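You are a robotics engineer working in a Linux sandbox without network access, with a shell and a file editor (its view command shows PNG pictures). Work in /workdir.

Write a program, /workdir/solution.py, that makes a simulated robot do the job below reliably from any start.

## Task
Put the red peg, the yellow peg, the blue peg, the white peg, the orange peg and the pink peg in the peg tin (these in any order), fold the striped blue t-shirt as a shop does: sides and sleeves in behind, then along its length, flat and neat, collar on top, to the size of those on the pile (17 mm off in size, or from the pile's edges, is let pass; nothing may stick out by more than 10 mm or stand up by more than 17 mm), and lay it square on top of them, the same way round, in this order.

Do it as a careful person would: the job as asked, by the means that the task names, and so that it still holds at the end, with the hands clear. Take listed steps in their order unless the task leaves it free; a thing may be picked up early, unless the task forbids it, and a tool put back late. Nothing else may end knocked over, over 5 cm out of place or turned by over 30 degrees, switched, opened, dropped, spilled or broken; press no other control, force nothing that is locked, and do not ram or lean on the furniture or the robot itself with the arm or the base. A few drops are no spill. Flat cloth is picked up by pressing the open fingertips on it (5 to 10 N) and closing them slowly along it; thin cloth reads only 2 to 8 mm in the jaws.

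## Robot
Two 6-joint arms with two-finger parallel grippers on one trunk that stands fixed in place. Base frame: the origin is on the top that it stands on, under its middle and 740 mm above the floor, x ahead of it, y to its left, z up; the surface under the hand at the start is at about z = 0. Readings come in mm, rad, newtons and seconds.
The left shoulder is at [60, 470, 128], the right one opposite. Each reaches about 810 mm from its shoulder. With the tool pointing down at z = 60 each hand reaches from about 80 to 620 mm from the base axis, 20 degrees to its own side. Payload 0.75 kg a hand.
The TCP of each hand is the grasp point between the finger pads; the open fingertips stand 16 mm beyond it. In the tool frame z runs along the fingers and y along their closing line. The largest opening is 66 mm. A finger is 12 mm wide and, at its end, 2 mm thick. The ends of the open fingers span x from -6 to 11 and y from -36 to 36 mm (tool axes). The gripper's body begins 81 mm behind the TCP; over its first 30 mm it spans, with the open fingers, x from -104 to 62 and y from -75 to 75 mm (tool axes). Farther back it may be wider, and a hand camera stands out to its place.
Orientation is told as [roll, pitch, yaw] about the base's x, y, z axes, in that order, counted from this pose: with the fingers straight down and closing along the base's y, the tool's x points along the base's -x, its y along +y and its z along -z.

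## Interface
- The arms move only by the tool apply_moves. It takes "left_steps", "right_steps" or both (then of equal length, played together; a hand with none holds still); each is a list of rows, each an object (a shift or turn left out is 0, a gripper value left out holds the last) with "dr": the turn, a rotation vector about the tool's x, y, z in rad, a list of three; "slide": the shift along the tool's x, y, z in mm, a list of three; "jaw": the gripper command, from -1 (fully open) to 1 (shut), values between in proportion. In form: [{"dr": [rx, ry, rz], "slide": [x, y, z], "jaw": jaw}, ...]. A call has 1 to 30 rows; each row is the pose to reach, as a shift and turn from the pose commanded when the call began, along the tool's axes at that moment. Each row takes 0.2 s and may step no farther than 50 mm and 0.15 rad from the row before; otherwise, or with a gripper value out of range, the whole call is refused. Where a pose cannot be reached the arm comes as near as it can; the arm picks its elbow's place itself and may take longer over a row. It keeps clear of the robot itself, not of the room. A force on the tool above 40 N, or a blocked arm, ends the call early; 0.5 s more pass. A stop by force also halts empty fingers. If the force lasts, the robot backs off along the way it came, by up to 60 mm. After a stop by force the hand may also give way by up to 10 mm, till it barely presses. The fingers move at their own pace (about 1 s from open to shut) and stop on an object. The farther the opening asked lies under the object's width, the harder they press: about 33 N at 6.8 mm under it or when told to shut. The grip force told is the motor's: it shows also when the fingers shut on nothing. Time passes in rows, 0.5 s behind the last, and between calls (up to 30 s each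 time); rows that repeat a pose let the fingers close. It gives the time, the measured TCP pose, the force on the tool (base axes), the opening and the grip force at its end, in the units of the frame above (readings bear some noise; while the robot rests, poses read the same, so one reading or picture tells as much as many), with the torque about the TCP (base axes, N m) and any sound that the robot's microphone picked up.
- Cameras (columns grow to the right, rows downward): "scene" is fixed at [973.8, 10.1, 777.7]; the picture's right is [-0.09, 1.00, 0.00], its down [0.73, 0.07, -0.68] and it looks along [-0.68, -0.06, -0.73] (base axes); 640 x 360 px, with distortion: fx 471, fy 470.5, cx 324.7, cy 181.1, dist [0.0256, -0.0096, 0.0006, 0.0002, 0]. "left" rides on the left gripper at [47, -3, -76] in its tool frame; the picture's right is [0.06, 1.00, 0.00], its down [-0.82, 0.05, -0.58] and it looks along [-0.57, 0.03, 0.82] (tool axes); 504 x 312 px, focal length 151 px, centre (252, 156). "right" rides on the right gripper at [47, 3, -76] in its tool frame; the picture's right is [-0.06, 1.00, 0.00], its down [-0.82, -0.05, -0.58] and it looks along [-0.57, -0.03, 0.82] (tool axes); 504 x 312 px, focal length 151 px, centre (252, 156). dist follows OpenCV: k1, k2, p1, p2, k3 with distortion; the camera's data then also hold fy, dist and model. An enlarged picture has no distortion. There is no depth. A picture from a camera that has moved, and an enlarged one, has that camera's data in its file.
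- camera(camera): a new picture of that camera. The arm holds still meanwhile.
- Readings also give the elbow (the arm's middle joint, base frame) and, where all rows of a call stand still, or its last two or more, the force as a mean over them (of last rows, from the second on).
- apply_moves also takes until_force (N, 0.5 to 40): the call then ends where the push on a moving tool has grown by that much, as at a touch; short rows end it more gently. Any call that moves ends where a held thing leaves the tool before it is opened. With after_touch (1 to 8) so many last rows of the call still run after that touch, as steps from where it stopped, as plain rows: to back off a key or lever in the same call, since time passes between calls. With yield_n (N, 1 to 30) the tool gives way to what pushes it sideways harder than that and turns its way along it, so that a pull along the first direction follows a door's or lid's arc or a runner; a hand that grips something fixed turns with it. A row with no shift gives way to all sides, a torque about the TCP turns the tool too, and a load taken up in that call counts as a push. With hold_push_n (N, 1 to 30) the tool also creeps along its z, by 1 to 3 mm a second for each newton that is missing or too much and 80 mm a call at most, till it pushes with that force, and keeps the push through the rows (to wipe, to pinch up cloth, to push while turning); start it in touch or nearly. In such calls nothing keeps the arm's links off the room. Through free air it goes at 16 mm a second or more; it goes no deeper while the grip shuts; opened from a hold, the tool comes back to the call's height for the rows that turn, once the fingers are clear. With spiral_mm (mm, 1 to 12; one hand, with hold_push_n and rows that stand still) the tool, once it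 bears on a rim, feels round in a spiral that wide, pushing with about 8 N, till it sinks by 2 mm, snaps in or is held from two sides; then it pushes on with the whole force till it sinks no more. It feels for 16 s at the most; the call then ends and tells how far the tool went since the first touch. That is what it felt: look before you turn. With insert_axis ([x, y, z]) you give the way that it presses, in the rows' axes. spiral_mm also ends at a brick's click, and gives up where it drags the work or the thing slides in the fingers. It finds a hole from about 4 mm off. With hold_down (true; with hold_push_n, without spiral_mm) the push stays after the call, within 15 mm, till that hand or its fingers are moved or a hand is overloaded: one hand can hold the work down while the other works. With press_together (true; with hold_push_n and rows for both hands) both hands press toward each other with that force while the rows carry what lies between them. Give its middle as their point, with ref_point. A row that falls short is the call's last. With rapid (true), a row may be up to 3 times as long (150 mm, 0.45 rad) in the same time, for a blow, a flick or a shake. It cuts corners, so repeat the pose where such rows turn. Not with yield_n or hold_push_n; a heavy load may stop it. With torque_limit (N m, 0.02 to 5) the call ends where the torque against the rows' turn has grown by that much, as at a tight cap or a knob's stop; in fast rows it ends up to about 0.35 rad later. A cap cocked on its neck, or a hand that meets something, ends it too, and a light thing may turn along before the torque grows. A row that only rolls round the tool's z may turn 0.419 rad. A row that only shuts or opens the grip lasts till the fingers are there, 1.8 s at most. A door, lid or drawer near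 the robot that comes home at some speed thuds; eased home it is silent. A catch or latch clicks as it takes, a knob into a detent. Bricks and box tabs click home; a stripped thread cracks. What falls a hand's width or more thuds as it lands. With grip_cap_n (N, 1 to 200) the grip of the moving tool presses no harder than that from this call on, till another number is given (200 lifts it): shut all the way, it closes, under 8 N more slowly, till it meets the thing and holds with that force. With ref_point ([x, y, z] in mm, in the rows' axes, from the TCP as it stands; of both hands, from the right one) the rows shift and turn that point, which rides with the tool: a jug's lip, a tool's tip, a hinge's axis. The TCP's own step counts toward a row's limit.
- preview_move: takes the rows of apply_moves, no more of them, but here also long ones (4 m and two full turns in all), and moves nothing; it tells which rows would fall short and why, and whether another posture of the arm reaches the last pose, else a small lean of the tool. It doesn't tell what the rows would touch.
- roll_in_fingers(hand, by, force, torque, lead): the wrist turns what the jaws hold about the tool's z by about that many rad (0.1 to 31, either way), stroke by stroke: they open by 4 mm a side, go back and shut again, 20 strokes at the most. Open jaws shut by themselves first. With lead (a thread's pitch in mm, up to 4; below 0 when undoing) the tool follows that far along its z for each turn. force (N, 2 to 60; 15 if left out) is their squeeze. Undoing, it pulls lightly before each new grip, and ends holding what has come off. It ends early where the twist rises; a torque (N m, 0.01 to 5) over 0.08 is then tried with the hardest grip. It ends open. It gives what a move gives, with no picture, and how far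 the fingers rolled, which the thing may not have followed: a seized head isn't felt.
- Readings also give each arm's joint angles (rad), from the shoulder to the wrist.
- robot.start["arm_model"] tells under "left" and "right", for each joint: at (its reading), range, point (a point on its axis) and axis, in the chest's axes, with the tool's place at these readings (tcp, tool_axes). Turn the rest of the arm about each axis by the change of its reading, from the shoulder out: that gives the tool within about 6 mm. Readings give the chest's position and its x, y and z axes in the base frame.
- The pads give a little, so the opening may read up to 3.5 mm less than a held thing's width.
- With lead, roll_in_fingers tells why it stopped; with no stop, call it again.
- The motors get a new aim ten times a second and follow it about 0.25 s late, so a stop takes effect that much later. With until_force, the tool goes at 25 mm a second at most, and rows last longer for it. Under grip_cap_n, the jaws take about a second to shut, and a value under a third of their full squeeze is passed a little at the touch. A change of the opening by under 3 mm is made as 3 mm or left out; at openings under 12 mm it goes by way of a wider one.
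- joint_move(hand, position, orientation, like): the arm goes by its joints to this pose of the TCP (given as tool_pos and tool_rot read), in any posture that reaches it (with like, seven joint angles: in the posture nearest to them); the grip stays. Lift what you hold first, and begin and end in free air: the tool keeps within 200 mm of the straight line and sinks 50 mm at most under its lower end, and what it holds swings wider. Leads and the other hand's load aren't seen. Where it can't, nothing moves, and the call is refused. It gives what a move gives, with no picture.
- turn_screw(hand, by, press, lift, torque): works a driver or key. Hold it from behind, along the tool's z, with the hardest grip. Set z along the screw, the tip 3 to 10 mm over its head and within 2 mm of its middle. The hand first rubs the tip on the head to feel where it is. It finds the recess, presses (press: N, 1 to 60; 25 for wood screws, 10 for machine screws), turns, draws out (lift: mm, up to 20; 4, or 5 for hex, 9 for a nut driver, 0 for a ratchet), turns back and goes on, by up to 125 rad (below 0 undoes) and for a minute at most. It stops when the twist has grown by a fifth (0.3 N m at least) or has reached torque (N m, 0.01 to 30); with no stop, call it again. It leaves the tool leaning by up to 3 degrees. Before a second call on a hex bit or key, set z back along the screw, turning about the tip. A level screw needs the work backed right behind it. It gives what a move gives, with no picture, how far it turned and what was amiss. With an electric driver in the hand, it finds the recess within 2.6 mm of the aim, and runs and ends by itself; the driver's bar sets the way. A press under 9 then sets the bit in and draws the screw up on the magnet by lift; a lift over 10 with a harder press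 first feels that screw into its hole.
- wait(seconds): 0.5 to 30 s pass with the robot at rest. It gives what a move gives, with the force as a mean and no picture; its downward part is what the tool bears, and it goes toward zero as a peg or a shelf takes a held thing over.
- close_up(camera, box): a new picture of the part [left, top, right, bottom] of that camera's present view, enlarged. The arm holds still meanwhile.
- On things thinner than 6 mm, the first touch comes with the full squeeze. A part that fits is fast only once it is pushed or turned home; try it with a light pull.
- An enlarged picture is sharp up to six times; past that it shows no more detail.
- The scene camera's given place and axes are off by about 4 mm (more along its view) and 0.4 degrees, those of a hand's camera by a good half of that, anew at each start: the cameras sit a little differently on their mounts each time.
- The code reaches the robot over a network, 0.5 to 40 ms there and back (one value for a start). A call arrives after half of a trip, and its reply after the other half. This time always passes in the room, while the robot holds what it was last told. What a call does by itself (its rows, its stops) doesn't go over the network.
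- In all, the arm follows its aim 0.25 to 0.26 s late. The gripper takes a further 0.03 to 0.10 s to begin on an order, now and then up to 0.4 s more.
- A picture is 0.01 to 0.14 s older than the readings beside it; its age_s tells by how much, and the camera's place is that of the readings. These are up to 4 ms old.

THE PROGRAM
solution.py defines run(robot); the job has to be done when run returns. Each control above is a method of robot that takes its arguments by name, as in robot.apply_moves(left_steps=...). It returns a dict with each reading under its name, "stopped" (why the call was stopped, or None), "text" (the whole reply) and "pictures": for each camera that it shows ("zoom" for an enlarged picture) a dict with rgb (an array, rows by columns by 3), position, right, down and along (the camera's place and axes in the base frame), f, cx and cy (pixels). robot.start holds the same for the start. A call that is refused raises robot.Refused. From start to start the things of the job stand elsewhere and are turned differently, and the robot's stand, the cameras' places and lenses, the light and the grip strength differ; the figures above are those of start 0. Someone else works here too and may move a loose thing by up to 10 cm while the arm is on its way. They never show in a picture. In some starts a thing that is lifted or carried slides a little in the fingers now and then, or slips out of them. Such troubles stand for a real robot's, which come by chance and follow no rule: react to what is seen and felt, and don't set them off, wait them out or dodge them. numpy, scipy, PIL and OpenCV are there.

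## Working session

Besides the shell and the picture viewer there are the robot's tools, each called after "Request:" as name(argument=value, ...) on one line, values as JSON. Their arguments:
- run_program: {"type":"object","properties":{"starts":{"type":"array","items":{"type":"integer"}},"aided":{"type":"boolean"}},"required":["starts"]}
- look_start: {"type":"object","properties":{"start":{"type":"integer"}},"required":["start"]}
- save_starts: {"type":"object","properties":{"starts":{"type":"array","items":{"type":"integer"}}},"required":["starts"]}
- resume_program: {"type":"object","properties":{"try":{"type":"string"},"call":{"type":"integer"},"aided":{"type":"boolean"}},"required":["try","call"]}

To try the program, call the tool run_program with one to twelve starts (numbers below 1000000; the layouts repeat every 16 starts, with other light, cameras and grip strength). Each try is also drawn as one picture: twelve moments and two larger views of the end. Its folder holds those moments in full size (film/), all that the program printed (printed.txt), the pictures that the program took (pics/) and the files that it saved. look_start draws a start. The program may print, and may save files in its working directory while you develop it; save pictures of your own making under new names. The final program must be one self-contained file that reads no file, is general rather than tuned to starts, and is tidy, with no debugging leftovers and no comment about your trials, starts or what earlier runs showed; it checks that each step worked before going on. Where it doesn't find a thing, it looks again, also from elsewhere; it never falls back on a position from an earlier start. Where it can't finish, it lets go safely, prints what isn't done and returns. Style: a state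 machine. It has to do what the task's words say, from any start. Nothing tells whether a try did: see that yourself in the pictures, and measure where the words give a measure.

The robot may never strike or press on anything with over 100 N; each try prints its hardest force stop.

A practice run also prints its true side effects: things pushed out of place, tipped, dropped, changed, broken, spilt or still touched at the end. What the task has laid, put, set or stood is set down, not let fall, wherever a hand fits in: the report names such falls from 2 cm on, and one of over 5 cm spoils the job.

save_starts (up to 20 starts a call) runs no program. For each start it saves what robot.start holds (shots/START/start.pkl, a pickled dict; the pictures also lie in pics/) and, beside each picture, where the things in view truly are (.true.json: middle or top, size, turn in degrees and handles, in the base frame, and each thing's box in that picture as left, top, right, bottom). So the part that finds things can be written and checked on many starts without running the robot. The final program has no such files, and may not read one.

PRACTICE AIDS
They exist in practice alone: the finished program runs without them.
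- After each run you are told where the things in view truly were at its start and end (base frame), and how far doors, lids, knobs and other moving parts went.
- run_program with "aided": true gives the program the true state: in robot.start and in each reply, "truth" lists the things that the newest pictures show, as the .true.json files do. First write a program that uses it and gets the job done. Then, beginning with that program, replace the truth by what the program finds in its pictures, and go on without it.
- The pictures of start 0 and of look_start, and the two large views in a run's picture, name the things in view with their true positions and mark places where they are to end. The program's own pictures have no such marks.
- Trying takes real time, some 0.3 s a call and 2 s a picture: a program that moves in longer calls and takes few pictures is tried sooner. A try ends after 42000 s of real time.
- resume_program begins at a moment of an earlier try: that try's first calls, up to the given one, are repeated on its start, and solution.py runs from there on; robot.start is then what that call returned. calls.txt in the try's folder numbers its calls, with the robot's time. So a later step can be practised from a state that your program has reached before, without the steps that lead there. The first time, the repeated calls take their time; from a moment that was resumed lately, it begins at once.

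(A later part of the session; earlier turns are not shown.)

```bash
cd /workdir/dev; cat parts/80_job.py; cat ../solution.py
```

```text
# ---------------------------------------------------------------- the job

TABLE = Frame((0.0, 0.0), 0.0)
PEG_AREA = ((90.0, 760.0), (-510.0, 160.0))
PEG_LOOKOUTS = ((470, -330), (450, -150), (260, -230), (400, 0), (250, -60))
SHIRT_LOOKOUTS = ((380, 200), (380, 0), (380, 400))
PILE_LOOKOUTS = ((400, 570), (440, 440), (320, 660), (300, 300))
TOLERANCE = 17.0


class Job:
    """Each state does one step, checks it and gives the next state."""

    def __init__(self, robot):
        self.rig = Rig(robot)
        self.right, self.left = self.rig.arms["right"], self.rig.arms["left"]
        self.shirt = self.tin = self.strip = self.pile = self.home = None
        self.colour, self.grasp, self.loaded = None, None, False
        self.lying, self.stowed, self.ruled_out = {}, set(), []
        self.put_back = {}      # where the hands set down what they hold if a step fails
        self.to_do = ["put the pegs in the tin", "fold the shirt's sides in", "lay the folded shirt square on the pile"]

    def run(self):
        # After a trouble: how often the state may fail, where to take it up again, and where to go on without it.
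        remedies = {
            self.find_shirt: (3, self.find_shirt, None),
            self.check_tin: (3, self.check_tin, None),
            self.find_pegs: (2, self.check_tin, self.fold_sides),
            self.pick_peg: (10, self.find_pegs, self.fold_sides),
            self.stow_peg: (8, self.check_tin, self.fold_sides),
            self.fold_sides: (4, self.flatten_shirt, None),
            self.flatten_shirt: (2, self.flatten_shirt, None),
            self.check_strip: (2, self.check_strip, self.return_pile),
            self.fetch_pile: (3, self.fetch_pile, self.return_pile),
            self.fold_onto_pile: (3, self.check_strip, self.return_pile),
            self.smooth_shirt: (1, None, self.check_packet),
            self.check_packet: (2, self.check_packet, self.return_pile),
            self.return_pile: (3, self.return_pile, None)}
        state, failures = self.find_shirt, Counter()
        while state is not None:
            try:
                state = state()
            except (Trouble, ValueError, self.rig.robot.Refused) as trouble:
                print(f"{state.__name__}: {trouble}")
                self.make_safe()
                failures[state] += 1
                allowed, again, without = remedies[state]
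                state = again if failures[state] < allowed else without
        self.make_safe()
        print("Not done: " + "; ".join(self.to_do) if self.to_do else "Done.")

    def make_safe(self):
        """Sets down what the hands hold, opens them and lifts them clear."""
        rig, held, self.put_back = self.rig, self.put_back, {}
        far = any(np.linalg.norm((rig.goal(side).p - pose.p)[:2]) > 25 for side, pose in held.items())
        routes = {side: [at_height(rig.goal(side), max(rig.goal(side).p[2], CARRY_HEIGHT)), at_height(pose, CARRY_HEIGHT)] * far
                  + [raised(pose, 4)] for side, pose in held.items()}
        moves = [lambda: rig.go(routes), lambda: rig.play({side: [Step(rig.goal(side), 42.0)] for side in held})] if held else []
        moves.append(lambda: rig.go({side: [at_height(rig.goal(side), max(rig.goal(side).p[2], 150.0))] for side in rig.arms}))
        for move in moves:
            try:
                move()
            except (Trouble, rig.robot.Refused) as trouble:
                print(f"make_safe: {trouble}")

    def done(self, task):
        self.to_do = [other for other in self.to_do if not other.startswith(task)]

    def park(self, *sides):
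        for side in sides:
            self.rig.travel(side, PARKED[side])

    def look_down(self, side, target, height, yaw):
        self.rig.travel(side, viewpoint(self.rig.arms[side], target, height, yaw))
        return self.rig.look(side)

    # ------------------------------------------------------------ bearings

    def shirt_views(self):
        yield self.rig.picture("scene")
        for target in SHIRT_LOOKOUTS:
            yield self.look_down("left", at(target, 0), 400, -90)

    def find_shirt(self):
        """Finds the open shirt, and uses its print to learn the errors of both arms."""
        self.park("left", "right")
        shirt = next(filter(None, map(locate_open_shirt, self.shirt_views())), None)
        if shirt is None:
            raise Trouble("the open shirt was not found")
        sightings = []
        for side in self.rig.arms:
            sightings += sight_shirt(self.rig, side, shirt)
            self.park(side)
        self.shirt, misfits = calibrate(self.rig, sightings, shirt)
        good = Counter(sighting.side for sighting, misfit in zip(sightings, misfits) if misfit < 30)
        if min(good[side] for side in self.rig.arms) < 3:
            raise Trouble("the hands' pictures of the shirt do not agree")
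        return self.find_pegs

    # ------------------------------------------------------------ pegs

    def peg_views(self):
        """Pictures of the right hand's part of the table, each taken only when it is asked for."""
        self.park("right")
        whole = self.rig.picture("scene")
        corners = whole.project([[x, y, 0] for x in PEG_AREA[0] for y in (-460.0, 30.0)])
        box = np.r_[np.maximum(corners.min(0), 0), np.minimum(corners.max(0), whole.rgb.shape[1::-1])]
        if (box[2:] - box[:2] > 40).all():
            yield self.rig.picture("scene", box)
        yield whole
        for target in PEG_LOOKOUTS:
            yield self.look_down("right", at(target, 0), 330, 80)

    def in_tin(self, peg):
        return self.tin is not None and (np.abs(self.tin.local(peg.origin)) < (90, 70)).all()

    def tin_in(self, view):
        return facing_like(find_tin(Plan(view, Sheet(TABLE, *PEG_AREA, 2.0, 30.0))), self.tin.yaw if self.tin else 0.0)

    def check_tin(self):
        """Looks into the tin: where it stands and which pegs are in it."""
        guess = self.tin or next(filter(None, map(self.tin_in, self.peg_views())), None)
        view = guess and self.look_down("right", guess.point(0, 0, 20), 260, outward(self.right, guess, 90).yaw)
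        self.tin = view and self.tin_in(view)
        if self.tin is None:
            raise Trouble("the tin was not found")
        plan = Plan(view, Sheet(self.tin, (-76, 76), (-56, 56), 1.0, 22.0))
        self.stowed = {colour for colour in PEGS if plan.blobs(plan.where(colour), 70, np.inf, 5.0, 3.0)}
        if len(self.stowed) < len(PEGS):
            return self.pick_peg if self.lying else self.find_pegs
        self.done("put the pegs")
        return self.fold_sides

    def find_pegs(self):
        self.lying, missing = {}, set(PEGS) - self.stowed
        for view in self.peg_views():
            self.tin = self.tin or self.tin_in(view)
            plan = Plan(view, Sheet(TABLE, *PEG_AREA, 1.5, 9.0))
            for colour in missing - set(self.lying):
                peg = find_peg(plan, colour, self.shirt, self.ruled_out)
                if peg is not None and not self.in_tin(peg):
                    self.lying[colour] = peg
            if len(self.lying) == len(missing):
                break
        if not self.lying:
            raise Trouble("seen neither in the tin nor on the table: " + ", ".join(sorted(missing)))
        return self.pick_peg if self.stowed else self.check_tin

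    def pick_peg(self):
        rig = self.rig
        self.colour = min(self.lying, key=lambda colour: np.linalg.norm(self.lying[colour].origin - self.right.shoulder))
        peg = self.lying.pop(self.colour)
        for _ in range(4):
            guess, hover = peg, over(plan_grasp(self.right, peg), 80)
            rig.travel("right", raised(hover, 40))
            rig.go({"right": [Step(hover, 42.0), hover]})
            peg = find_peg(Plan(rig.look("right"), around(guess.origin, 160, 1.0, 9.0)), self.colour, self.shirt)
            if peg is None or self.in_tin(peg):
                self.ruled_out.append(guess.origin)
                raise Trouble(f"the {self.colour} peg is not where it was seen")
            if np.linalg.norm(peg.origin - guess.origin) < 30 and abs(wrap(peg.yaw - guess.yaw, 180)) < 20:
                break
        self.grasp = plan_grasp(self.right, peg)
        come_down(rig, "right", self.grasp.pose, 28)
        rig.play({"right": [Step(self.grasp.pose, 0.0)]})
        rig.go({"right": [raised(self.grasp.pose, 12), at_height(self.grasp.pose, CARRY_HEIGHT)]}, pace=25)
        if not holds_peg(rig, "right"):
            raise Trouble(f"the {self.colour} peg was not caught")
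        self.put_back = {"right": self.grasp.pose}
        return self.stow_peg

    def sight_tin(self):
        """Looks at the tin from just over it, and from higher up if it has gone from there."""
        for height in (125.0, 200.0, 125.0, 260.0, 125.0):
            way = outward(self.right, self.tin, 90)
            self.rig.go({"right": [Pose(way.point(-8, 0, height), attitude(way.yaw))] * 3}, pace=40)
            view = self.rig.look("right")
            tin = self.tin_in(view)
            if tin is not None:
                self.tin = tin
                if np.linalg.norm(tin.origin - way.origin) < 35 and height < 150:
                    return view
        raise Trouble("the tin is not where it was seen")

    def stow_peg(self):
        rig = self.rig
        offset = held_offset(rig, "right", self.sight_tin(), self.grasp, self.colour)
        pose = set_down_pose(self.right, self.tin, SLOTS[len(self.stowed)], self.grasp, offset)
        rig.go({"right": [at_height(pose, CARRY_HEIGHT)]})
        come_down(rig, "right", pose, 65 - pose.p[2], until_force=16.0)
        if not holds_peg(rig, "right"):
            raise Trouble(f"the {self.colour} peg was lost on the way")
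        if rig.pose("right").p[2] > pose.p[2] + 24:
            raise Trouble(f"the {self.colour} peg met something on its way into the tin")
        self.put_back = {}
        let_go(rig, ["right"], 28.0, 120 - pose.p[2])
        self.stowed.add(self.colour)
        return self.pick_peg if self.lying else self.check_tin

    # ------------------------------------------------------------ the shirt

    def sight_open_shirt(self):
        """The open shirt's frame, and whether it lies flat."""
        self.park("right")
        for u in (-225, -300, -150):
            view = self.look_down("left", self.shirt.point(u, 0), 330, self.shirt.yaw - 90)
            for most_misfit in (FLAT, RUMPLED):
                shirt = locate_open_shirt(view, most_misfit)
                if shirt is not None:
                    return shirt, most_misfit == FLAT
        raise Trouble("the shirt does not lie open")

    def flatten_shirt(self):
        """Smooths the open shirt after a pinch that came to nothing."""
        for attempt in range(3):
            self.shirt, flat = self.sight_open_shirt()
            if flat and attempt:
                break
            draw_flat(self.rig, self.shirt)
        return self.fold_sides

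    def fold_sides(self):
        rig, (shirt, _) = self.rig, self.sight_open_shirt()
        if np.linalg.norm(shirt.origin - self.shirt.origin) > 10 or abs(wrap(shirt.yaw - self.shirt.yaw)) > 2:
            self.shirt = shirt
        poses = {side: pinch_pose(rig.arms[side], self.shirt.point(u, 6 - STRIP_WIDTHS[side] / 2, 3), self.shirt.yaw)
                 for side, u in SIDE_GRIPS.items()}
        for side, pose in poses.items():
            rig.travel(side, raised(pose, 120))
        self.put_back = poses
        pinch(rig, poses, 40.0)
        check_hold(rig)
        tin_edge = max(self.tin.point(*corner)[1] for corner in TIN)
        place = Frame((545.0, max(40.0, tin_edge + 110)), -1.0)
        lay_strip(rig, poses, place)
        self.put_back = {}
        let_go(rig, poses, 40.0)
        self.strip = Strip(place, 0.0, 0.0)
        return self.check_strip

    def check_strip(self):
        rig, place = self.rig, self.strip.frame
        rig.go({side: [viewpoint(rig.arms[side], place.point(-220, 30 * sign, 9), 290, -90 * sign, 18)] * 2
                for side, sign in (("left", 1), ("right", -1))}, pace=45)
        strip = measure_strip([rig.look(side) for side in rig.arms], place)
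        if abs(strip.width - 180) > 30 or abs(strip.length - 425) > 35 or abs(wrap(strip.frame.yaw - place.yaw)) > 20:
            raise Trouble(f"the shirt lies askew or is {strip.length:.0f} by {strip.width:.0f} mm with its sides in")
        self.strip = strip
        self.done("fold the shirt's sides")
        return self.fetch_pile

    def sight_pile(self):
        """Looks for the pile where it should be, then round about."""
        find, level = (find_loaded_pile, 54.0) if self.loaded else (find_pile, 33.0)
        for target in ([self.pile.origin] if self.pile else []) + list(PILE_LOOKOUTS):
            yaw = self.pile.yaw if self.pile else self.shirt.yaw
            for _ in range(2):
                view = self.look_down("left", at(target, 40), 390, yaw - 90)
                pile = find(Plan(view, around(target, 300, 2.0, level)), yaw)
                if pile is None:
                    break
                self.pile = pile
                if np.linalg.norm(pile.origin - at(target, 0)) < 45 and abs(pile.yaw - yaw) < 20:
                    return
                target, yaw = pile.origin, pile.yaw
        raise Trouble("the pile was not found")

    def slide_pile(self, goal, kerb=-np.inf):
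        """Pushes the pile to a goal, with a look after each stroke."""
        for _ in range(5):
            strokes = plan_strokes(self.pile, goal, kerb, self.loaded)
            if not strokes:
                break
            self.pile = push_pile(self.rig, self.pile, strokes[0])
            self.sight_pile()
        if np.linalg.norm(self.pile.origin - goal.origin) > 35 or abs(wrap(self.pile.yaw - goal.yaw)) > 16:
            raise Trouble("the pile did not come to its place")

    def fetch_pile(self):
        self.sight_pile()
        if self.home is None:
            self.home = self.pile
            self.to_do.append("put the pile back in its place")
        edge = self.strip.frame.point(MIDDLE_GRIP, self.strip.width / 2)[1]
        self.slide_pile(Frame((280.0, edge + 105), 0.0), edge - 2)
        return self.fold_onto_pile

    def fold_onto_pile(self):
        rig, grip = self.rig, max(self.strip.width / 2 - EDGE_MARGIN, LEAST_GRIP)
        poses = middle_poses(self.strip.frame, grip, PINCHED)
        rig.travel("left", raised(poses["left"], 150))
        self.put_back = poses
        pinch(rig, poses, 50.0)
        check_hold(rig)
        lay_on_pile(rig, self.strip.frame, grip, self.pile)
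        self.put_back, self.loaded = {}, True
        return self.smooth_shirt

    def smooth_shirt(self):
        smooth_packet(self.rig, self.pile)
        return self.check_packet

    def check_packet(self):
        self.park("right")
        over_edges = measure_packet(self.look_down("left", self.pile.point(0, 0, 60), 370, self.pile.yaw - 90), self.pile)
        if max(np.abs(over_edges).max(), np.abs(over_edges.reshape(2, 2).sum(1)).max()) > TOLERANCE:
            raise Trouble(f"the shirt reaches {np.round(over_edges).tolist()} mm beyond the pile's edges")
        self.done("lay the folded shirt")
        return self.return_pile

    def return_pile(self):
        if self.home is not None:
            self.park("right")
            self.sight_pile()
            self.slide_pile(self.home)
            self.done("put the pile back")
        return None


def run(robot):
    Job(robot).run()
import sys; sys.path.insert(0,'/workdir/dev')
from spy import *
STARTS={3:50,1018:50,1016:50,1010:50,1012:50,1019:50,1008:40,1022:40,1009:40,1023:40,12:40,1021:40}
U=MIDDLE_GRIP
@guarded
def run(robot):
    grip=STARTS[number()]; log('variant',grip); core.STRIP_WIDTHS.update(right=180.,left=182.)
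    r0,l0,r1,l1={50:(31,28,60,46),40:(38,35,62,50)}[grip]
    def fold(job):
        rig,strip,pile=job.rig,job.strip.frame,job.pile; mid=strip.moved(U); rel(rig,strip,'s0',strip.point(-220,0,20),260)
        P=lambda f,*h:middle_poses(f,grip,Hold(*h))
        poses=P(strip,U,6,0,r0,l0,0); rig.travel('left',raised(poses['left'],150)); pinch(rig,poses,50.)
        follow(rig,[P(strip,*h) for h in ((U,20,2,r0+2,l0+1,0),(U-8,85,3,r1,l1,-10),(U-22,170,3,r1,l1,-15),(U-30,255,3,r1,l1,-10))],30); rel(rig,mid,'l3',mid.point(-60,0,110),220)
        follow(rig,[P(pile,-148,272,3,r1,l1,22)],30); rel(rig,pile,'hang',pile.point(-148,0,150),200)
        follow(rig,[P(pile,*h) for h in ((-148,217,3,r1,l1,22),(-82,212,3,r1,l1,22),(-5,142,4,r1,l1,18),(62,80,8,(r0+r1)/2+4,(l0+l1)/2+1,8),(87,66,9,r0+8,l0+2,0))],20)
        rig.play({s:[Step(rig.goal(s),50.)] for s in rig.arms}); follow(rig,[P(pile,108,69,9,r0+8,l0+2,0),P(pile,100,150,42,r0+8,l0+2,0)],14)
        job.park('right'); inspect(job,'p0'); rel(rig,pile,'p0')
        raise SystemExit
    hooks={'fold_onto_pile':fold}
    job=cloth_job(robot,hooks) if DRY else spied(robot,hooks)
    try: job.run()
    except SystemExit: pass
```

```bash
cd /workdir/dev; cat parts/30_view.py parts/40_shirt.py parts/45_things.py
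```

```text
# ---------------------------------------------------------------- pictures

class View:
    """A picture, its camera and the part of it that the fingers leave free."""

    def __init__(self, picture, free=None):
        self.picture, self.free = picture, free
        self.rgb = np.ascontiguousarray(picture["rgb"])
        self.position = np.array(picture["position"], float)
        self.axes = np.stack([picture["right"], picture["down"], picture["along"]], 1).astype(float)
        self.focal = np.array([picture["f"], picture.get("fy", picture["f"])], float)
        self.centre = np.array([picture["cx"], picture["cy"]], float) - 0.5
        self.dist = picture.get("dist")

    def placed(self, position, axes):
        view = View(self.picture, self.free)
        view.position, view.axes = position, axes
        return view

    def project(self, points):
        local = (np.asarray(points, float) - self.position) @ self.axes
        depth = np.maximum(local[..., 2], 1e-3)
        x, y = np.clip(local[..., 0] / depth, -3, 3), np.clip(local[..., 1] / depth, -3, 3)
        if self.dist is not None:
            k1, k2, p1, p2, k3 = self.dist[:5]
            r2 = np.minimum(x * x + y * y, 2.0)
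            gain = 1 + r2 * (k1 + r2 * (k2 + r2 * k3))
            x, y = (x * gain + 2 * p1 * x * y + p2 * (r2 + 2 * x * x),
                    y * gain + 2 * p2 * x * y + p1 * (r2 + 2 * y * y))
        pixels = np.stack([x, y], -1) * self.focal + self.centre
        return np.where(local[..., 2:] > 5, pixels, -99.0)

    def sample(self, image, points):
        """An image's values at these points in space, and where they are seen."""
        pixels = self.project(points).astype(np.float32)
        free = np.ones(image.shape[:2], np.float32) if self.free is None else self.free
        warp = lambda source: cv2.remap(source, pixels[..., 0], pixels[..., 1], cv2.INTER_LINEAR)
        return warp(image), warp(free) > 0.99


def past_fingers(opening):
    """The part of a hand's picture that the fingers leave free."""
    free = np.ones((312, 504), np.float32)
    finger = np.array([[206, 116], [207, 145], [160, 312], [0, 312], [0, 147], [70, 140], [130, 139]])
    finger[:, 0] += (np.array([0.7, 0.7, 1.7, 0, 0, 0.7, 0.7]) * (FULL_OPENING - opening)).astype(int)
    cv2.fillPoly(free, [finger], 0.0)
    cv2.fillPoly(free, [np.c_[504 - finger[:, 0], finger[:, 1]]], 0.0)
    return cv2.erode(free, np.ones((7, 7), np.uint8))


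def blue_and_wood(rgb):
    """How far each pixel is blue cloth, and how far wood; white is neither."""
    rgb = rgb.astype(np.float32)
    chroma = (rgb[..., 2] - rgb[..., 0]) / (rgb.sum(2) + 30)
    return np.dstack([np.clip((chroma - 0.02) / 0.14, 0, 1), np.clip((-chroma - 0.05) / 0.05, 0, 1)])


class Sheet:
    """A grid of points on a level plane: rows go along a frame's u, columns along its v."""

    def __init__(self, frame, u_range, v_range, step, z):
        self.frame, self.step, self.corner = frame, step, np.array([u_range[0], v_range[0]], float)
        self.u, self.v = np.meshgrid(np.arange(*u_range, step), np.arange(*v_range, step), indexing="ij")
        self.points = frame.origin + self.u[..., None] * frame.u + self.v[..., None] * frame.v + z * UP

    def draw(self, outline):
        """The share of each cell that a polygon, given in the frame, covers."""
        fine = np.zeros((4 * self.u.shape[0], 4 * self.u.shape[1]), np.uint8)
        cells = ((np.asarray(outline, float) - self.corner) / self.step * 4 + 1.5)[:, ::-1]
        cv2.fillPoly(fine, [np.round(cells * 16).astype(np.int32)], 255, shift=4)
        return cv2.resize(fine, self.u.shape[::-1], interpolation=cv2.INTER_AREA).astype(np.float32) / 255


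def register(view, sheet, pattern, usable):
    """The camera pose from which a picture fits a pattern on the table, and how sure that is."""
    image, start = blue_and_wood(view.rgb), view
    for blur in (24, 24, 18, 18, 12, 12, 12, 6, 6, 6, 3, 3, 3, 2, 2, 2):
        seen, known = view.sample(image, sheet.points)
        rays = sheet.points - view.position
        distance = np.linalg.norm(rays, axis=2)
        steepness = -rays[..., 2] / distance
        known = (known & usable & (steepness > 0.3)).astype(np.float32)
        smooth = lambda a: cv2.GaussianBlur(a, (0, 0), blur / sheet.step)
        cover = smooth(known)[..., None] + 1e-6
        a, b = smooth(seen * known[..., None]) / cover, smooth(pattern * known[..., None]) / cover
        du, dv = np.gradient((a + b) / (2 * sheet.step), axis=(0, 1))
        used = (known > 0) & (cover[..., 0] > 0.7) & ((du ** 2 + dv ** 2).sum(2) > 1e-6)
        if used.sum() < 300:
            return None
        ray = rays[used]
        slope = du[used][..., None] * sheet.frame.u + dv[used][..., None] * sheet.frame.v
        slope[..., 2] = -np.einsum("nck,nk->nc", slope, ray) / ray[:, 2:]
        jacobian = np.concatenate([slope, np.cross(ray[:, None], slope)], 2).reshape(-1, 6)
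        misfit = (a - b)[used]
        weight = (steepness[used] * 250 / np.maximum(distance[used], 200))[:, None] ** 2
        weight = (weight / (1 + (misfit / 0.25) ** 2)).ravel()
        information = jacobian.T @ (jacobian * weight[:, None])
        prior = np.diag([15.0 ** -2] * 3 + [0.08 ** -2] * 3) * 0.04 * (blur / sheet.step) ** 2
        moved = np.r_[view.position - start.position, turn_between(start.axes, view.axes)]
        change = np.linalg.solve(information + prior, jacobian.T @ (misfit.ravel() * weight) - prior @ moved)
        view = view.placed(view.position + change[:3], turn(change[3:]) @ view.axes)
    return view, information, float(np.sqrt(np.mean(misfit ** 2)))


# ---------------------------------------------------------------- the open shirt

# The shirt's frame: the origin is in the middle of the hem, u runs from the collar to the hem.
HALF_OUTLINE = np.array([[0, 166.5], [-260, 167.5], [-261.5, 170], [-249, 204], [-337, 259], [-341, 259.5],
                         [-346, 255], [-403, 157], [-436, 71], [-441, 64], [-450, 54.5], [-441, 39],
                         [-436.5, 20], [-435, 0]])
OUTLINE = np.vstack([HALF_OUTLINE, HALF_OUTLINE[-2::-1] * [1, -1]])
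STRIPES, STRIPE_WIDTH, STRIPE_REACH = -141.5 - 28.1 * np.arange(7), 14.7, 131.5
CLOTH_TOP = 2.5
FLAT, RUMPLED = 0.16, 0.3       # how badly a picture of the open shirt may fit its pattern


def shirt_pattern(frame, step=2.0):
    """A sheet round the open shirt, what blue_and_wood gives on it, and the part worth comparing."""
    sheet = Sheet(frame, (-490, 40), (-300, 300), step, CLOTH_TOP)
    cloth = sheet.draw(OUTLINE)
    half = np.array([[-1, -1], [-1, 1], [1, 1], [1, -1]]) * [STRIPE_WIDTH / 2, STRIPE_REACH]
    white = sum(sheet.draw(half + [u, 0]) for u in STRIPES)
    near = cv2.dilate(cloth, np.ones((int(50 / step),) * 2, np.uint8)) > 0.5
    return sheet, np.dstack([cloth - white, 1 - cloth]), near


def find_open_shirt(view):
    """The frame of the open shirt in a picture and how well it fits (0 to 1), by trying all turns."""
    table = Sheet(Frame((0, 0), 0), (-200, 1000), (-700, 1000), 5.0, CLOTH_TOP)
    image, known = view.sample(blue_and_wood(view.rgb), table.points)
    image = (image[..., 0] - image[..., 1]) * known

    def match(yaw):
        sheet = Sheet(Frame((0, 0), 0), (-360, 360), (-360, 360), table.step, 0)
        spin = turn(np.radians(yaw) * UP)[:2, :2].T
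        cloth = sheet.draw((OUTLINE + [225, 0]) @ spin)
        half = np.array([[-1, -1], [-1, 1], [1, 1], [1, -1]]) * [STRIPE_WIDTH / 2, STRIPE_REACH]
        white = sum(sheet.draw((half + [u + 225, 0]) @ spin) for u in STRIPES)
        rim = cv2.dilate(cloth, np.ones((13, 13), np.uint8)) - cloth
        mask = cloth - 1.5 * white - rim
        _, score, _, (column, row) = cv2.minMaxLoc(cv2.matchTemplate(image, mask, cv2.TM_CCORR))
        middle = table.corner - sheet.corner + table.step * np.array([row, column])
        return score / (cloth - white + rim).sum(), yaw, tuple(middle)

    yaw = max(match(yaw) for yaw in np.arange(-180.0, 180.0, 6.0))[1]
    score, yaw, middle = max(match(yaw + d) for d in np.arange(-4.0, 4.1, 1.0))
    return Frame(middle, yaw).moved(225), score


def frame_seen_from(frame, view, fitted):
    """Where a frame lies if a camera stands as in view, given that it fits the frame from fitted."""
    points = []
    for point in (frame.point(-225 + u, v, CLOTH_TOP) for u in (-150, 150) for v in (-120, 120)):
        ray = view.axes @ fitted.axes.T @ (point - fitted.position)
        points.append(view.position + ray * (CLOTH_TOP - view.position[2]) / ray[2])
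    along = points[2] + points[3] - points[0] - points[1]
    across = points[1] + points[3] - points[0] - points[2]
    return Frame(np.mean(points, 0), bearing(along + np.cross(across, UP))).moved(225)


def locate_open_shirt(view, most_misfit=RUMPLED):
    """The frame of the open shirt, or None if the picture does not show it so."""
    frame, score = find_open_shirt(view)
    fit = register(view, *shirt_pattern(frame)) if score > 0.35 else None
    return frame_seen_from(frame, view, fit[0]) if fit is not None and fit[2] < most_misfit else None


Sighting = namedtuple("Sighting", "side read told fitted information")


def calibrate(rig, sightings, shirt):
    """Fits both arms' errors and the shirt's place to the sightings; gives the shirt and the misfits."""
    spread = np.r_[np.tile(np.r_[np.radians([1.2, 0.6, 0.9, 3.0, 1.6, 1.6]), [2.5] * 3,
                                 [2.0] * 3, np.radians([0.3] * 3)], 2), 7.0, 7.0, np.radians(0.6)]
    floor = np.diag([0.7 ** 2] * 3 + [np.radians(0.12) ** 2] * 3)
    middle, x = shirt.point(-225, 0), np.zeros(len(spread))
    for _ in range(5):
        normal, gradient, misfits = np.diag(spread ** -2), -x / spread ** 2, []
        spin = turn(x[32] * UP)
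        for s in sightings:
            arm, block = rig.arms[s.side], 15 * list(rig.arms).index(s.side)
            position = middle + spin @ (s.fitted.position - middle) + at(x[30:], 0)
            expected = arm.camera(s.read, s.told)
            error = np.r_[position - expected.position, turn_between(expected.axes, spin @ s.fitted.axes)]
            jacobian = np.zeros((6, len(x)))
            jacobian[:, block:block + 6] = arm.jacobian(s.read, s.told.position)
            jacobian[:3, block + 6:block + 9] = np.eye(3)
            jacobian[:3, block + 9:block + 12] = jacobian[3:, block + 12:block + 15] = s.read.R
            jacobian[:2, 30:32] = -np.eye(2)
            jacobian[:, 32] = -np.r_[np.cross(UP, position - middle), UP]
            weight = np.linalg.inv(floor + 4.0 * np.linalg.inv(s.information))
            misfits.append(float(error @ weight @ error))
            weight /= 1 + misfits[-1] / 60
            normal += jacobian.T @ weight @ jacobian
            gradient += jacobian.T @ weight @ error
        x += np.linalg.solve(normal, gradient)
        for arm, values in zip(rig.arms.values(), (x[:15].copy(), x[15:30].copy())):
            arm.offsets, arm.shift, arm.mount = values[:6], values[6:9], values[9:]
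    return Frame(middle[:2] + x[30:32], shirt.yaw + np.degrees(x[32])).moved(225), misfits


# ---------------------------------------------------------------- pegs, tin and pile

def tints(view):
    """Each pixel's lightness, redness and blueness, as logs of ratios to those of the table."""
    logs = np.log(view.rgb.astype(np.float32) + 8)
    image = np.dstack([logs.max(2), logs[..., 0] - logs[..., 1], logs[..., 2] - logs[..., 1]])
    light, red, blue = np.moveaxis(image, 2, 0)
    wood = (light > 4.7) & (red > -0.02) & (red < 0.4) & (blue < -0.15) & (blue > -0.7)
    if wood.sum() < 200:
        raise Trouble("a picture shows none of the table")
    return image - np.median(image[wood], 0)


COLOURS = {
    "red": lambda light, red, blue: (red > 0.42) & (blue > -0.12) & (blue < 0.42),
    "yellow": lambda light, red, blue: (blue < -0.2 - 2.2 * red) & (blue < -0.1) & (abs(red + 0.03) < 0.16) & (light > -1.2),
    "blue": lambda light, red, blue: (blue > 0.5) & (red < -0.23) & (light > -1.3),
    "white": lambda light, red, blue: (blue > 0.17) & (blue < 0.45) & (red < -0.06) & (light > -0.7),
    "orange": lambda light, red, blue: (red > 0.19) & (blue < np.minimum(-0.02, 0.45 - 1.5 * red)) & (light > -1.0),
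    "pink": lambda light, red, blue: (red > 0.02) & (blue > 0.25 + 0.3 * red) & (light > -1.0),
    "green": lambda light, red, blue: (red < -0.23) & (blue < 0.12) & (light > -2.0),
    "cream": lambda light, red, blue: (blue > 0.13) & (blue < 0.45) & (red < -0.04) & (light > -0.55),
    "cloth": lambda light, red, blue: (blue > 0.3) & (red < -0.12) & (light > -1.6),
    "wood": lambda light, red, blue: (abs(blue + 2.2 * red) < 0.22) & (blue > -0.3) & (blue < 0.15) & (light > -0.9),
    "dark": lambda light, red, blue: light < -1.1,
}
PEGS = ("red", "yellow", "blue", "white", "orange", "pink")


def prism(quarter, heights):
    return np.array([[su * u, sv * v, z] for u, v in quarter for su in (-1, 1) for sv in (-1, 1) for z in heights], float)


# A peg's and the tin's u runs along their length; the pile's from the collar to the fold.
PEG = prism([(40, 8)], (1, 16))
TIN = prism([(85, 55), (82, 62), (75, 65)], (1, 50))
PILE = np.array([[u, side * v, 33.0] for side in (-1, 1)
                 for u, v in ((-110, 50), (-94, 86), (-86, 91), (0, 90), (95, 86), (107, 80), (110, 68))])
PILE_LENGTH, PILE_WIDTH, PILE_TOP = 229.0, 189.0, 42.0


class Plan:
    """What a view shows on a sheet, sorted by colour."""

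    def __init__(self, view, sheet):
        image, known = view.sample(tints(view), sheet.points)
        self.view, self.sheet, self.known = view, sheet, known
        self.tints = np.moveaxis(image, 2, 0)

    def where(self, colour):
        return COLOURS[colour](*self.tints) & self.known

    def disc(self, width):
        return cv2.getStructuringElement(cv2.MORPH_ELLIPSE, (int(width / self.sheet.step) | 1,) * 2)

    def grown(self, mask, by):
        return cv2.dilate(mask.astype(np.uint8), self.disc(2 * by + 1)) > 0

    def blobs(self, mask, least, most, bridge, speck):
        """The mask's patches with an area in these bounds, gaps bridged and specks dropped."""
        mask = cv2.morphologyEx(mask.astype(np.uint8), cv2.MORPH_CLOSE, self.disc(bridge))
        _, labels, stats, _ = cv2.connectedComponentsWithStats(cv2.morphologyEx(mask, cv2.MORPH_OPEN, self.disc(speck)))
        areas = stats[:, cv2.CC_STAT_AREA] * self.sheet.step ** 2
        return [labels == i for i in np.flatnonzero((areas > least) & (areas < most)) if i > 0]

    def fit(self, blob, solid, yaws, hidden):
        """The misfit and the frame of the solid whose silhouette bounds a blob best."""
        eye, level = self.view.position, self.sheet.points[0, 0, 2]
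        rim = blob & self.grown(~blob, self.sheet.step)
        points = self.sheet.points[rim]
        ways = np.array([heading(angle) for angle in range(0, 360, 10)])
        seen = ~self.grown(hidden, 3.0)[rim][np.argmax(points @ ways.T, 0)]
        if seen.sum() < 14:
            return np.inf, None
        ways = ways[seen]
        reach = (points @ ways.T).max(0) + self.sheet.step / 2

        def misfits(x):
            rays = at(x, 0) + solid @ turn(np.radians(x[2]) * UP).T - eye
            return ((eye + rays * (level - eye[2]) / rays[:, 2:]) @ ways.T).max(0) - reach

        best = min((least_squares(misfits, [*points.mean(0)[:2], yaw], loss="cauchy", f_scale=3.0, max_nfev=25)
                    for yaw in yaws), key=lambda result: result.cost)
        return float(np.mean(np.abs(best.fun))), Frame(best.x, best.x[2])


def around(point, reach, step, z):
    return Sheet(Frame(point, 0), (-reach, reach), (-reach, reach), step, z)


def facing_like(frame, yaw):
    """The frame, turned by half a turn if that brings it nearer to a bearing."""
    return frame and Frame(frame.origin, yaw + wrap(frame.yaw - yaw, 180.0))


def find_peg(plan, colour, shirt, ruled_out=()):
    """The frame of the peg of this colour on the table, or None."""
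    cloth = plan.grown(plan.sheet.draw(plan.sheet.frame.local([shirt.point(*p) for p in OUTLINE])) > 0, 6.0)
    tin = plan.grown(sum(plan.blobs(plan.where("green"), 300, np.inf, 3.0, 5.0), np.zeros(cloth.shape)), 10.0)
    hidden = ~plan.known | (cloth & (colour in ("blue", "white"))) | (tin & (colour == "yellow"))
    own, wood = plan.where(colour) & ~hidden, plan.where("wood")
    shaded = plan.grown(own, 7.0) & ~(wood | cloth | tin | hidden)
    found = [(7.0, None)]
    for blob in plan.blobs(own | shaded, 450, 5000, 9.0, 5.0):
        ring = plan.grown(blob, 22.0) & ~plan.grown(blob, 6.0) & plan.known & ~(cloth | tin)
        share = own[blob].mean()
        if share > 0.2 and (ring.sum() == 0 or wood[ring].mean() > 0.58):
            misfit, peg = plan.fit(blob, PEG, (0, 45, 90, 135), hidden)
            if peg is not None and all(np.linalg.norm(peg.origin - place) > 12 for place in ruled_out):
                found.append((misfit + 3.0 * (1 - share), peg))
    return min(found, key=lambda fit: fit[0])[1]


def find_tin(plan):
    green = plan.where("green")
    hidden = plan.grown(~plan.known, 6.0) | (plan.where("dark") & ~plan.grown(green, 1.0))
    blobs = plan.blobs(green, 1500, 70000, 9.0, 9.0)
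    if not blobs:
        return None
    largest = max(blobs, key=np.sum)
    whole = sum(blob for blob in blobs if (plan.grown(blob, 40.0) & largest).any()) > 0
    misfit, tin = plan.fit(whole, TIN, (0, 45, 90, 135), hidden)
    return tin if misfit < 6.0 else None


def find_pile(plan, yaw):
    """The frame of the pile with its cream shirt on top, turned about as given, or None."""
    hidden = ~plan.known | plan.where("dark")
    fits = [plan.fit(blob, PILE, (yaw - 40, yaw, yaw + 40), hidden)
            for blob in plan.blobs(plan.where("cream"), 15000, 50000, 7.0, 19.0)]
    return facing_like(min(fits + [(5.0, None)], key=lambda fit: fit[0])[1], yaw)


def find_loaded_pile(plan, yaw):
    """The same with the striped shirt on top, whose stripes tell how it is turned."""
    stripes = plan.where("cream")
    du, dv = np.gradient(cv2.GaussianBlur(stripes.astype(np.float32), (0, 0), 2.0))
    for blob in plan.blobs(plan.where("cloth") | stripes, 25000, 70000, 9.0, 19.0):
        across = np.angle(np.sum((du + 1j * dv)[~plan.grown(~blob, 15.0)] ** 2), True) / 2
        frame = facing_like(plan.sheet.frame.moved(yaw=across), yaw)
        spots = frame.local(plan.sheet.points[blob])
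        if (np.abs(np.ptp(spots, axis=0) - (PILE_LENGTH, PILE_WIDTH)) < 60).all():
            return frame.moved(*(spots.min(0) + spots.max(0)) / 2)
    return None
```

```bash
cd /workdir/dev; cat parts/50_survey.py parts/52_pegs.py parts/55_pile.py; cat spy.py; cat build.py
```

```text
# ---------------------------------------------------------------- finding the bearings

PARKED = {"left": Pose(np.array([300.0, 560.0, 230.0]), attitude(0)),
          "right": Pose(np.array([300.0, -500.0, 230.0]), attitude(0))}
LENS = np.array([47.0, 0.0, -92.0])      # a hand's camera, from its fingertips


def viewpoint(arm, target, height, yaw, lean=0.0):
    """The pose that shows a target in the free part of the hand's picture, from this far above it."""
    R = attitude(yaw, lean)
    for _ in range(8):
        gaze = R @ [-0.16, 0.0, 1.0]
        pose = Pose(target + gaze * height / gaze[2] - R @ LENS, R)
        R = blend(pose, arm.within_reach(pose), 0.5).R
    return pose


def sight_shirt(rig, side, shirt):
    """Takes pictures of the open shirt from several poses of one hand and registers them."""
    arm, pattern, sightings = rig.arms[side], shirt_pattern(shirt), []
    near = 40.0 if side == "left" else -80.0
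    for u, v, z, spin, lean in ((-240, near, 200, 0, 0), (-290, near, 150, 75, 0), (-180, near, 130, 30, 25),
                                (-160, near, 170, -40, 0), (-250, near, 130, -90, 0), (-300, near, 110, -30, 20)):
        target = shirt.point(u, v)
        toward = bearing(target - arm.shoulder)
        for angle in np.arange(lean, 50.0, 3.0):
            R = attitude(toward + spin, angle, toward)
            gaze = R @ [-0.2, 0.0, 1.0]
            pose = Pose(target + gaze * z / gaze[2], R)
            if arm.stretch(pose) < MOST_STRETCH - 10:
                break
        try:
            rig.jump(side, pose)
        except rig.robot.Refused:
            continue
        told = rig.picture(side)
        fit = register(told, *pattern)
        if fit is not None and fit[2] < RUMPLED:
            sightings.append(Sighting(side, rig.read(side), told, fit[0], fit[1]))
    return sightings


# ---------------------------------------------------------------- handling pegs

PEG_HEIGHT, TIN_FLOOR, CARRY_HEIGHT = 17.0, 4.0, 85.0
PEG_WIDTHS = (7.0, 24.0)        # what the jaws read on a peg
# Places in the tin (u, v, layer): four pegs across its floor, two crosswise on top of them.
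SLOTS = ((-42, 0, 0), (42, 0, 0), (-14, 0, 0), (14, 0, 0), (0, -20, 1), (0, 20, 1))

Grasp = namedtuple("Grasp", "pose yaw lean")


def outward(arm, frame, turned=0.0):
    """The frame, turned by an angle and pointing away from the arm's shoulder."""
    return facing_like(frame.moved(yaw=turned), bearing(frame.origin - arm.shoulder))


def tip_height(lean, roll=0.0):
    return 4.0 + 10.0 * np.sin(np.radians(abs(lean))) + 18.0 * np.sin(np.radians(abs(roll)))


def plan_grasp(arm, peg):
    """The most upright grasp within reach that closes across the peg's middle."""
    options = sorted(((spin / 11) ** 2 + (lean / 24) ** 2 + (roll / 5) ** 2, spin, lean, roll)
                     for spin in np.arange(-40.0, 41.0, 4.0) for lean in np.arange(-30.0, 46.0, 3.0)
                     for roll in np.arange(-12.0, 13.0, 2.0))
    for _, spin, lean, roll in options:
        yaw = outward(arm, peg).yaw + spin
        pose = Pose(peg.point(0, 0, tip_height(lean, roll)),
                    attitude(yaw, np.hypot(lean, roll), yaw + bearing((lean, roll))))
        if arm.stretch(pose) <= MOST_STRETCH:
            return Grasp(pose, yaw, lean)
    raise Trouble("a peg lies out of reach")


def over(grasp, by):
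    way = UP - grasp.pose.R[:, 2]
    return Pose(grasp.pose.p + by * way / np.linalg.norm(way), grasp.pose.R)


def come_down(rig, side, pose, clearance, **options):
    """Lowers a hand onto a pose, correcting on the way for how far it trails its command."""
    rig.go({side: [raised(pose, clearance)] * 3}, pace=22)
    error = raised(pose, clearance).p - rig.pose(side).p
    rig.arms[side].trim[:3] += 0.5 * np.clip(error, -8, 8)
    rig.go({side: [pose] * 2}, pace=10, **options)


def holds_peg(rig, side):
    return PEG_WIDTHS[0] < rig.width(side) < PEG_WIDTHS[1]


def held_offset(rig, side, view, grasp, colour):
    """How far the held peg's middle lies beyond the fingertips, judged by its near end."""
    hand = rig.pose(side)
    level = Pose(tip_height(grasp.lean) * UP, attitude(0, grasp.lean))
    back = level.R @ hand.R.T
    as_if_laid = view.placed(level.p + back @ (view.position - hand.p), back @ view.axes)
    plan = Plan(as_if_laid, Sheet(Frame((0, 0), 0), (-70, 0), (-14, 14), 1.0, 4.0))
    rows = np.flatnonzero(plan.where(colour).sum(1) >= 3)
    return float(plan.sheet.u[rows[0], 0]) + 40.0 if len(rows) > 8 else 0.0


def set_down_pose(arm, tin, slot, grasp, offset):
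    u, v, layer = slot
    way = outward(arm, Frame(tin.point(u, v), tin.yaw), 0.0 if layer else 90.0)
    lean = np.clip(grasp.lean, -36.0, 36.0)
    height = TIN_FLOOR + layer * PEG_HEIGHT + tip_height(lean) + 1.5
    return Pose(way.point(-offset, 0, height), attitude(way.yaw, lean))


# ---------------------------------------------------------------- sliding the pile

# Only the left hand reaches the pile and it takes two to lay the shirt on it, so the pile is pushed
# nearer and then back. Ahead of the two fingertips it runs like a cart. Points are complex numbers here.
Stroke = namedtuple("Stroke", "way length curvature")
TIGHTEST_CURVE, GYRATION, RUN_UP, PUSH_HEIGHT = 1 / 280, 100.0, 33.0, 10.5
MOST_LEAN, SAFE_LEAN = 48.0, 32.0
SLACK = (12.0, 12.0, 5.0)       # how near to a goal is near enough: in x, in y and in degrees
BASE, BASE_CLEARANCE = complex(*SHOULDERS["left"][:2]), 133.0
PILE_CORNERS = np.array([complex(u * PILE_LENGTH, v * PILE_WIDTH) / 2 for u in (-1, 1) for v in (-1, 1)])


def flat(point):
    return complex(point[0], point[1])


def course(centre, facing, stroke, count):
    """The pile's centres and facings along a stroke; the fingertips' places and headings, with a run-up."""
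    run = np.linspace(0, stroke.length, count)
    bend, way = run * stroke.curvature, np.exp(1j * np.radians(stroke.way))
    centres = centre + facing * way * run * np.sinc(bend / (2 * np.pi)) * np.exp(0.5j * bend)
    facings = facing * np.exp(1j * bend)
    behind = (PILE_WIDTH if stroke.way % 180 else PILE_LENGTH) / 2 - 1.0
    tips = centres - facings * way * (behind + 1j * GYRATION ** 2 * stroke.curvature)
    return centres, facings, np.r_[tips[0] - RUN_UP * facing * way, tips], np.r_[facing, facings] * way


def overreach(tips, aheads, lean):
    """By how much the pushing arm is stretched too far, and by how much wrist and hand are too near its base."""
    sine, cosine = np.sin(np.radians(lean)), np.cos(np.radians(lean))
    wrist, hand = (np.abs(tips - back * sine * aheads - BASE) for back in (HAND, 100.0))
    stretch = np.hypot(wrist, PUSH_HEIGHT + HAND * cosine - SHOULDERS["left"][2])
    return stretch - MOST_STRETCH, np.r_[180 - wrist, 176 + lean / 2 - hand]


def gaps_to_base(centres, facings):
    """How far the pile's outline is from the axis of the arm's base."""
    base = (BASE - centres) / facings
    return np.hypot(np.maximum(np.abs(base.real) - PILE_LENGTH / 2, 0), np.maximum(np.abs(base.imag) - PILE_WIDTH / 2, 0))


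def plan_strokes(pile, goal, kerb, loaded):
    """The strokes that bring the pile near enough to a goal, keeping it left of y = kerb."""
    def faults(x, ways):
        centre, facing, found = flat(pile.origin), flat(pile.u), []
        for way, length, curve in zip(ways, x[::2], x[1::2]):
            centres, facings, tips, aheads = course(centre, facing, Stroke(way, length, curve * TIGHTEST_CURVE), 7)
            far, near = overreach(tips, aheads, 0.0 if way == 180 and not loaded else SAFE_LEAN)
            corners = (centres[1:, None] + facings[1:, None] * PILE_CORNERS).ravel()
            excess = np.r_[far + 4, near + 4, BASE_CLEARANCE - gaps_to_base(centres[1:], facings[1:]), kerb - corners.imag]
            found += [np.maximum(excess, 0) / 4, [0.7 * curve, length / 400]]
            centre, facing = centres[-1], facings[-1]
        miss = centre - flat(goal.origin)
        return np.concatenate(found + [np.array([miss.real, miss.imag, np.angle(facing / flat(goal.u), True)]) / SLACK])

    side = 90 if goal.origin[1] > pile.origin[1] else -90
    plans = [(np.sum(faults([], ()) ** 2), [])]
    for along in (0, 180):
        for ways in ((side,), (along,), (side, side), (side, along), (along, side), (side, along, side),
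                     (along, side, along), (along, side, side), (side, side, along)):
            fit = least_squares(faults, [100.0, 0.0] * len(ways), x_scale=[100.0, 1.0] * len(ways), args=(ways,),
                                bounds=([10.0, -1.0] * len(ways), [450.0, 1.0] * len(ways)), max_nfev=30)
            plans.append((2 * fit.cost + 1.5 * len(ways), [Stroke(way, length, curve * TIGHTEST_CURVE)
                                                           for way, length, curve in zip(ways, fit.x[::2], fit.x[1::2])]))
    return min(plans, key=lambda plan: plan[0])[1]


def push_pile(rig, pile, stroke):
    """Pushes the lowest shirt of the pile through a stroke; gives where the pile should then be."""
    centres, facings, tips, aheads = course(flat(pile.origin), flat(pile.u), stroke, int(stroke.length / 16) + 2)
    lean = next((lean for lean in np.arange(MOST_LEAN, 0, -2.0) if overreach(tips, aheads, lean)[0].max() < 0), 0.0)
    if overreach(tips, aheads, lean)[1].max() > 0:
        lean = min(lean, SAFE_LEAN)
    for spin, lean in ((0.0, lean), (180.0, min(lean, SAFE_LEAN))):
        height = 7.0 + (PUSH_HEIGHT - 7.0) * lean / MOST_LEAN
        poses = [Pose(np.array([tip.real, tip.imag, height]), attitude(way + spin, lean, way))
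                 for tip, way in zip(tips, np.angle(aheads, True))]
        if max(rig.arms["left"].wrist(pose)[1] for pose in poses) < MOST_ROLL:
            break
    clear = Pose(poses[-1].p - 0.7 * RUN_UP * heading(np.angle(aheads[-1], True)) + 4 * UP, poses[-1].R)
    rig.travel("left", raised(poses[0], 130))
    rig.go({"left": [Step(raised(poses[0], 40), FULL_OPENING), raised(poses[0], 3), blend(*poses[:2], 0.5)]
            + poses[1:] + [poses[-1]] * 2 + [clear, raised(clear, 130)]}, pace=30)
    return Frame((centres[-1].real, centres[-1].imag), np.angle(facings[-1], True))
"""the real job, with logging and extra pictures"""
from harness import *
import core,functools
def tap(name,show=repr):
    f=getattr(core,name)
    def g(*a,**k):
        r=f(*a,**k); log('   ',name,show(r)); return r
    setattr(core,name,g)
def after(name,fn):
    f=getattr(core,name)
    def g(*a,**k):
        r=f(*a,**k); fn(*a); return r
    setattr(core,name,g)
def taps():
    for n in ('find_peg','find_tin','find_pile','find_loaded_pile','locate_open_shirt'): tap(n,F)
    tap('held_offset'); tap('measure_packet',str); tap('measure_strip',lambda s:f'{F(s.frame)} {s.length} {s.width}'); tap('calibrate',lambda r:f'{F(r[0])} {np.array(r[1])}')
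    tap('plan_strokes',lambda p:[(s.way,round(s.length),round(np.degrees(s.curvature*s.length))) for s in p]); tap('push_pile',F)
    after('come_down',lambda rig,side,*a:state(rig,'    down',[side])); after('pinch',lambda rig,*a:state(rig,'    shut')); after('lay_strip',lambda rig,*a:state(rig,'    laid'))
    after('follow',lambda rig,*a:state(rig,'    foll'))
    core.print=lambda *a:(log('PRINT',*a),print(*a))
def inspect(job,name,side=False):
    rig,pile=job.rig,job.pile
    rig.travel('left',viewpoint(job.left,pile.point(0,0,60),370,pile.yaw-90))
    pickle.dump((zoomed(rig,'left',pile,150,130,60),pile),open(name+'.top','wb')); snap(rig,pile.point(0,0,50),190,name)
    if side:
        rig.go({'right':[Pose(pile.point(0,-250,150),attitude(pile.yaw+90,50)),Pose(pile.point(0,-250,85),attitude(pile.yaw+90,68))]},pace=45)
        pickle.dump((rig.look('right',(152,70,352,190)),pile),open(name+'.side','wb')); rig.go({'right':[Pose(pile.point(0,-280,170),attitude(pile.yaw+80,40))]},pace=45)
def spied(robot,hooks={}):
    taps(); job=Job(robot); job.rig.cam=robot.start['pictures']['scene']; record(job.rig)
    for name in ('find_shirt','check_tin','find_pegs','pick_peg','stow_peg','flatten_shirt','fold_sides','check_strip','fetch_pile','fold_onto_pile','check_packet','return_pile'):
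        def wrap_(name,f):
            @functools.wraps(f)
            def g():
                log(name,job.rig.reply['clock'],f'rt={time.time()-T0:.0f}')
                if name in ('fold_sides','fetch_pile','fold_onto_pile','check_packet','return_pile'):
                    pickle.dump((job.rig.arms,job.rig.cam,{k:v for k,v in vars(job).items() if not callable(v) and k not in('rig','left','right')}),open(f'{name}.pkl','wb'))
                if name in hooks: hooks[name](job)
                return f()
            return g
        setattr(job,name,wrap_(name,getattr(job,name)))
    return job
def restored(robot,fn,hooks={}):
    job=spied(robot,hooks); job.rig.arms,job.rig.cam,d=pickle.load(open(fn,'rb')); vars(job).update(d); job.right,job.left=job.rig.arms['right'],job.rig.arms['left']; return job
def cloth_job(robot,hooks={}):
    """the job from fold_sides on, with the cached calibration"""
    job=spied(robot,hooks); rig=job.rig; (o,y),vals=pickle.load(open(f'/workdir/dev/cache/{number()%16}.pkl','rb')); job.shirt=Frame(o,y)
    for a,v in zip(rig.arms.values(),vals): a.offsets,a.shift,a.mount=v
    for s in rig.arms: rig.arms[s].goal=rig.pose(s)
    job.park('left','right'); t=things(rig,'scene')['peg tin']; job.tin=Frame(t['centre'],t['yaw']+90); job.done('put the pegs')
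    real=job.fold_sides; job.find_shirt=functools.wraps(job.find_shirt)(lambda:real)
    if DRY:
        core.locate_open_shirt=lambda v,m=0:job.shirt; core.measure_strip=lambda v,p:Strip(p,430,176); core.measure_packet=lambda *a:np.zeros(4); job.pile=Frame((390,590),0); job.sight_pile=lambda:None
    return job
def rel(rig,f,tag,c=None,half=200):
    """the truth of the shirt in a frame, with a scene zoom"""
    v=View(rig.cam); c=f.point(0,0,130) if c is None else c; uv=v.project(c); w=min(half*16/9*v.focal[0]/((c-v.position)@v.axes[:,2]),320); h=w*9/16
    u=np.clip(uv[0],w,640-w); vv=np.clip(uv[1],h,360-h); r=rig.robot.close_up(camera='scene',box=[int(u-w),int(vv-h),int(u+w),int(vv+h)])
    for t in r.get('truth') or []:
        if 'striped' in t['name']:
            L=lambda p:[*np.round(f.local(p)).astype(int).tolist(),int(p[2])]
            log('  R',tag,'top',t['top_z'],'own',[L(p) for p in t['own_corners']],'neck',L(t['neck']),'cor',[L(p)[:2] for p in t['corners']])
import glob,sys
src=''.join(open(f).read() for f in sorted(glob.glob('/workdir/dev/parts/*.py')))
open('/workdir/dev/core.py','w').write(src)
if len(sys.argv)>1:
    extra=''.join('\n\n'+open('/workdir/dev/'+f).read() for f in sys.argv[1:] if f!='final')
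    open('/workdir/solution.py','w').write(src+extra)
```

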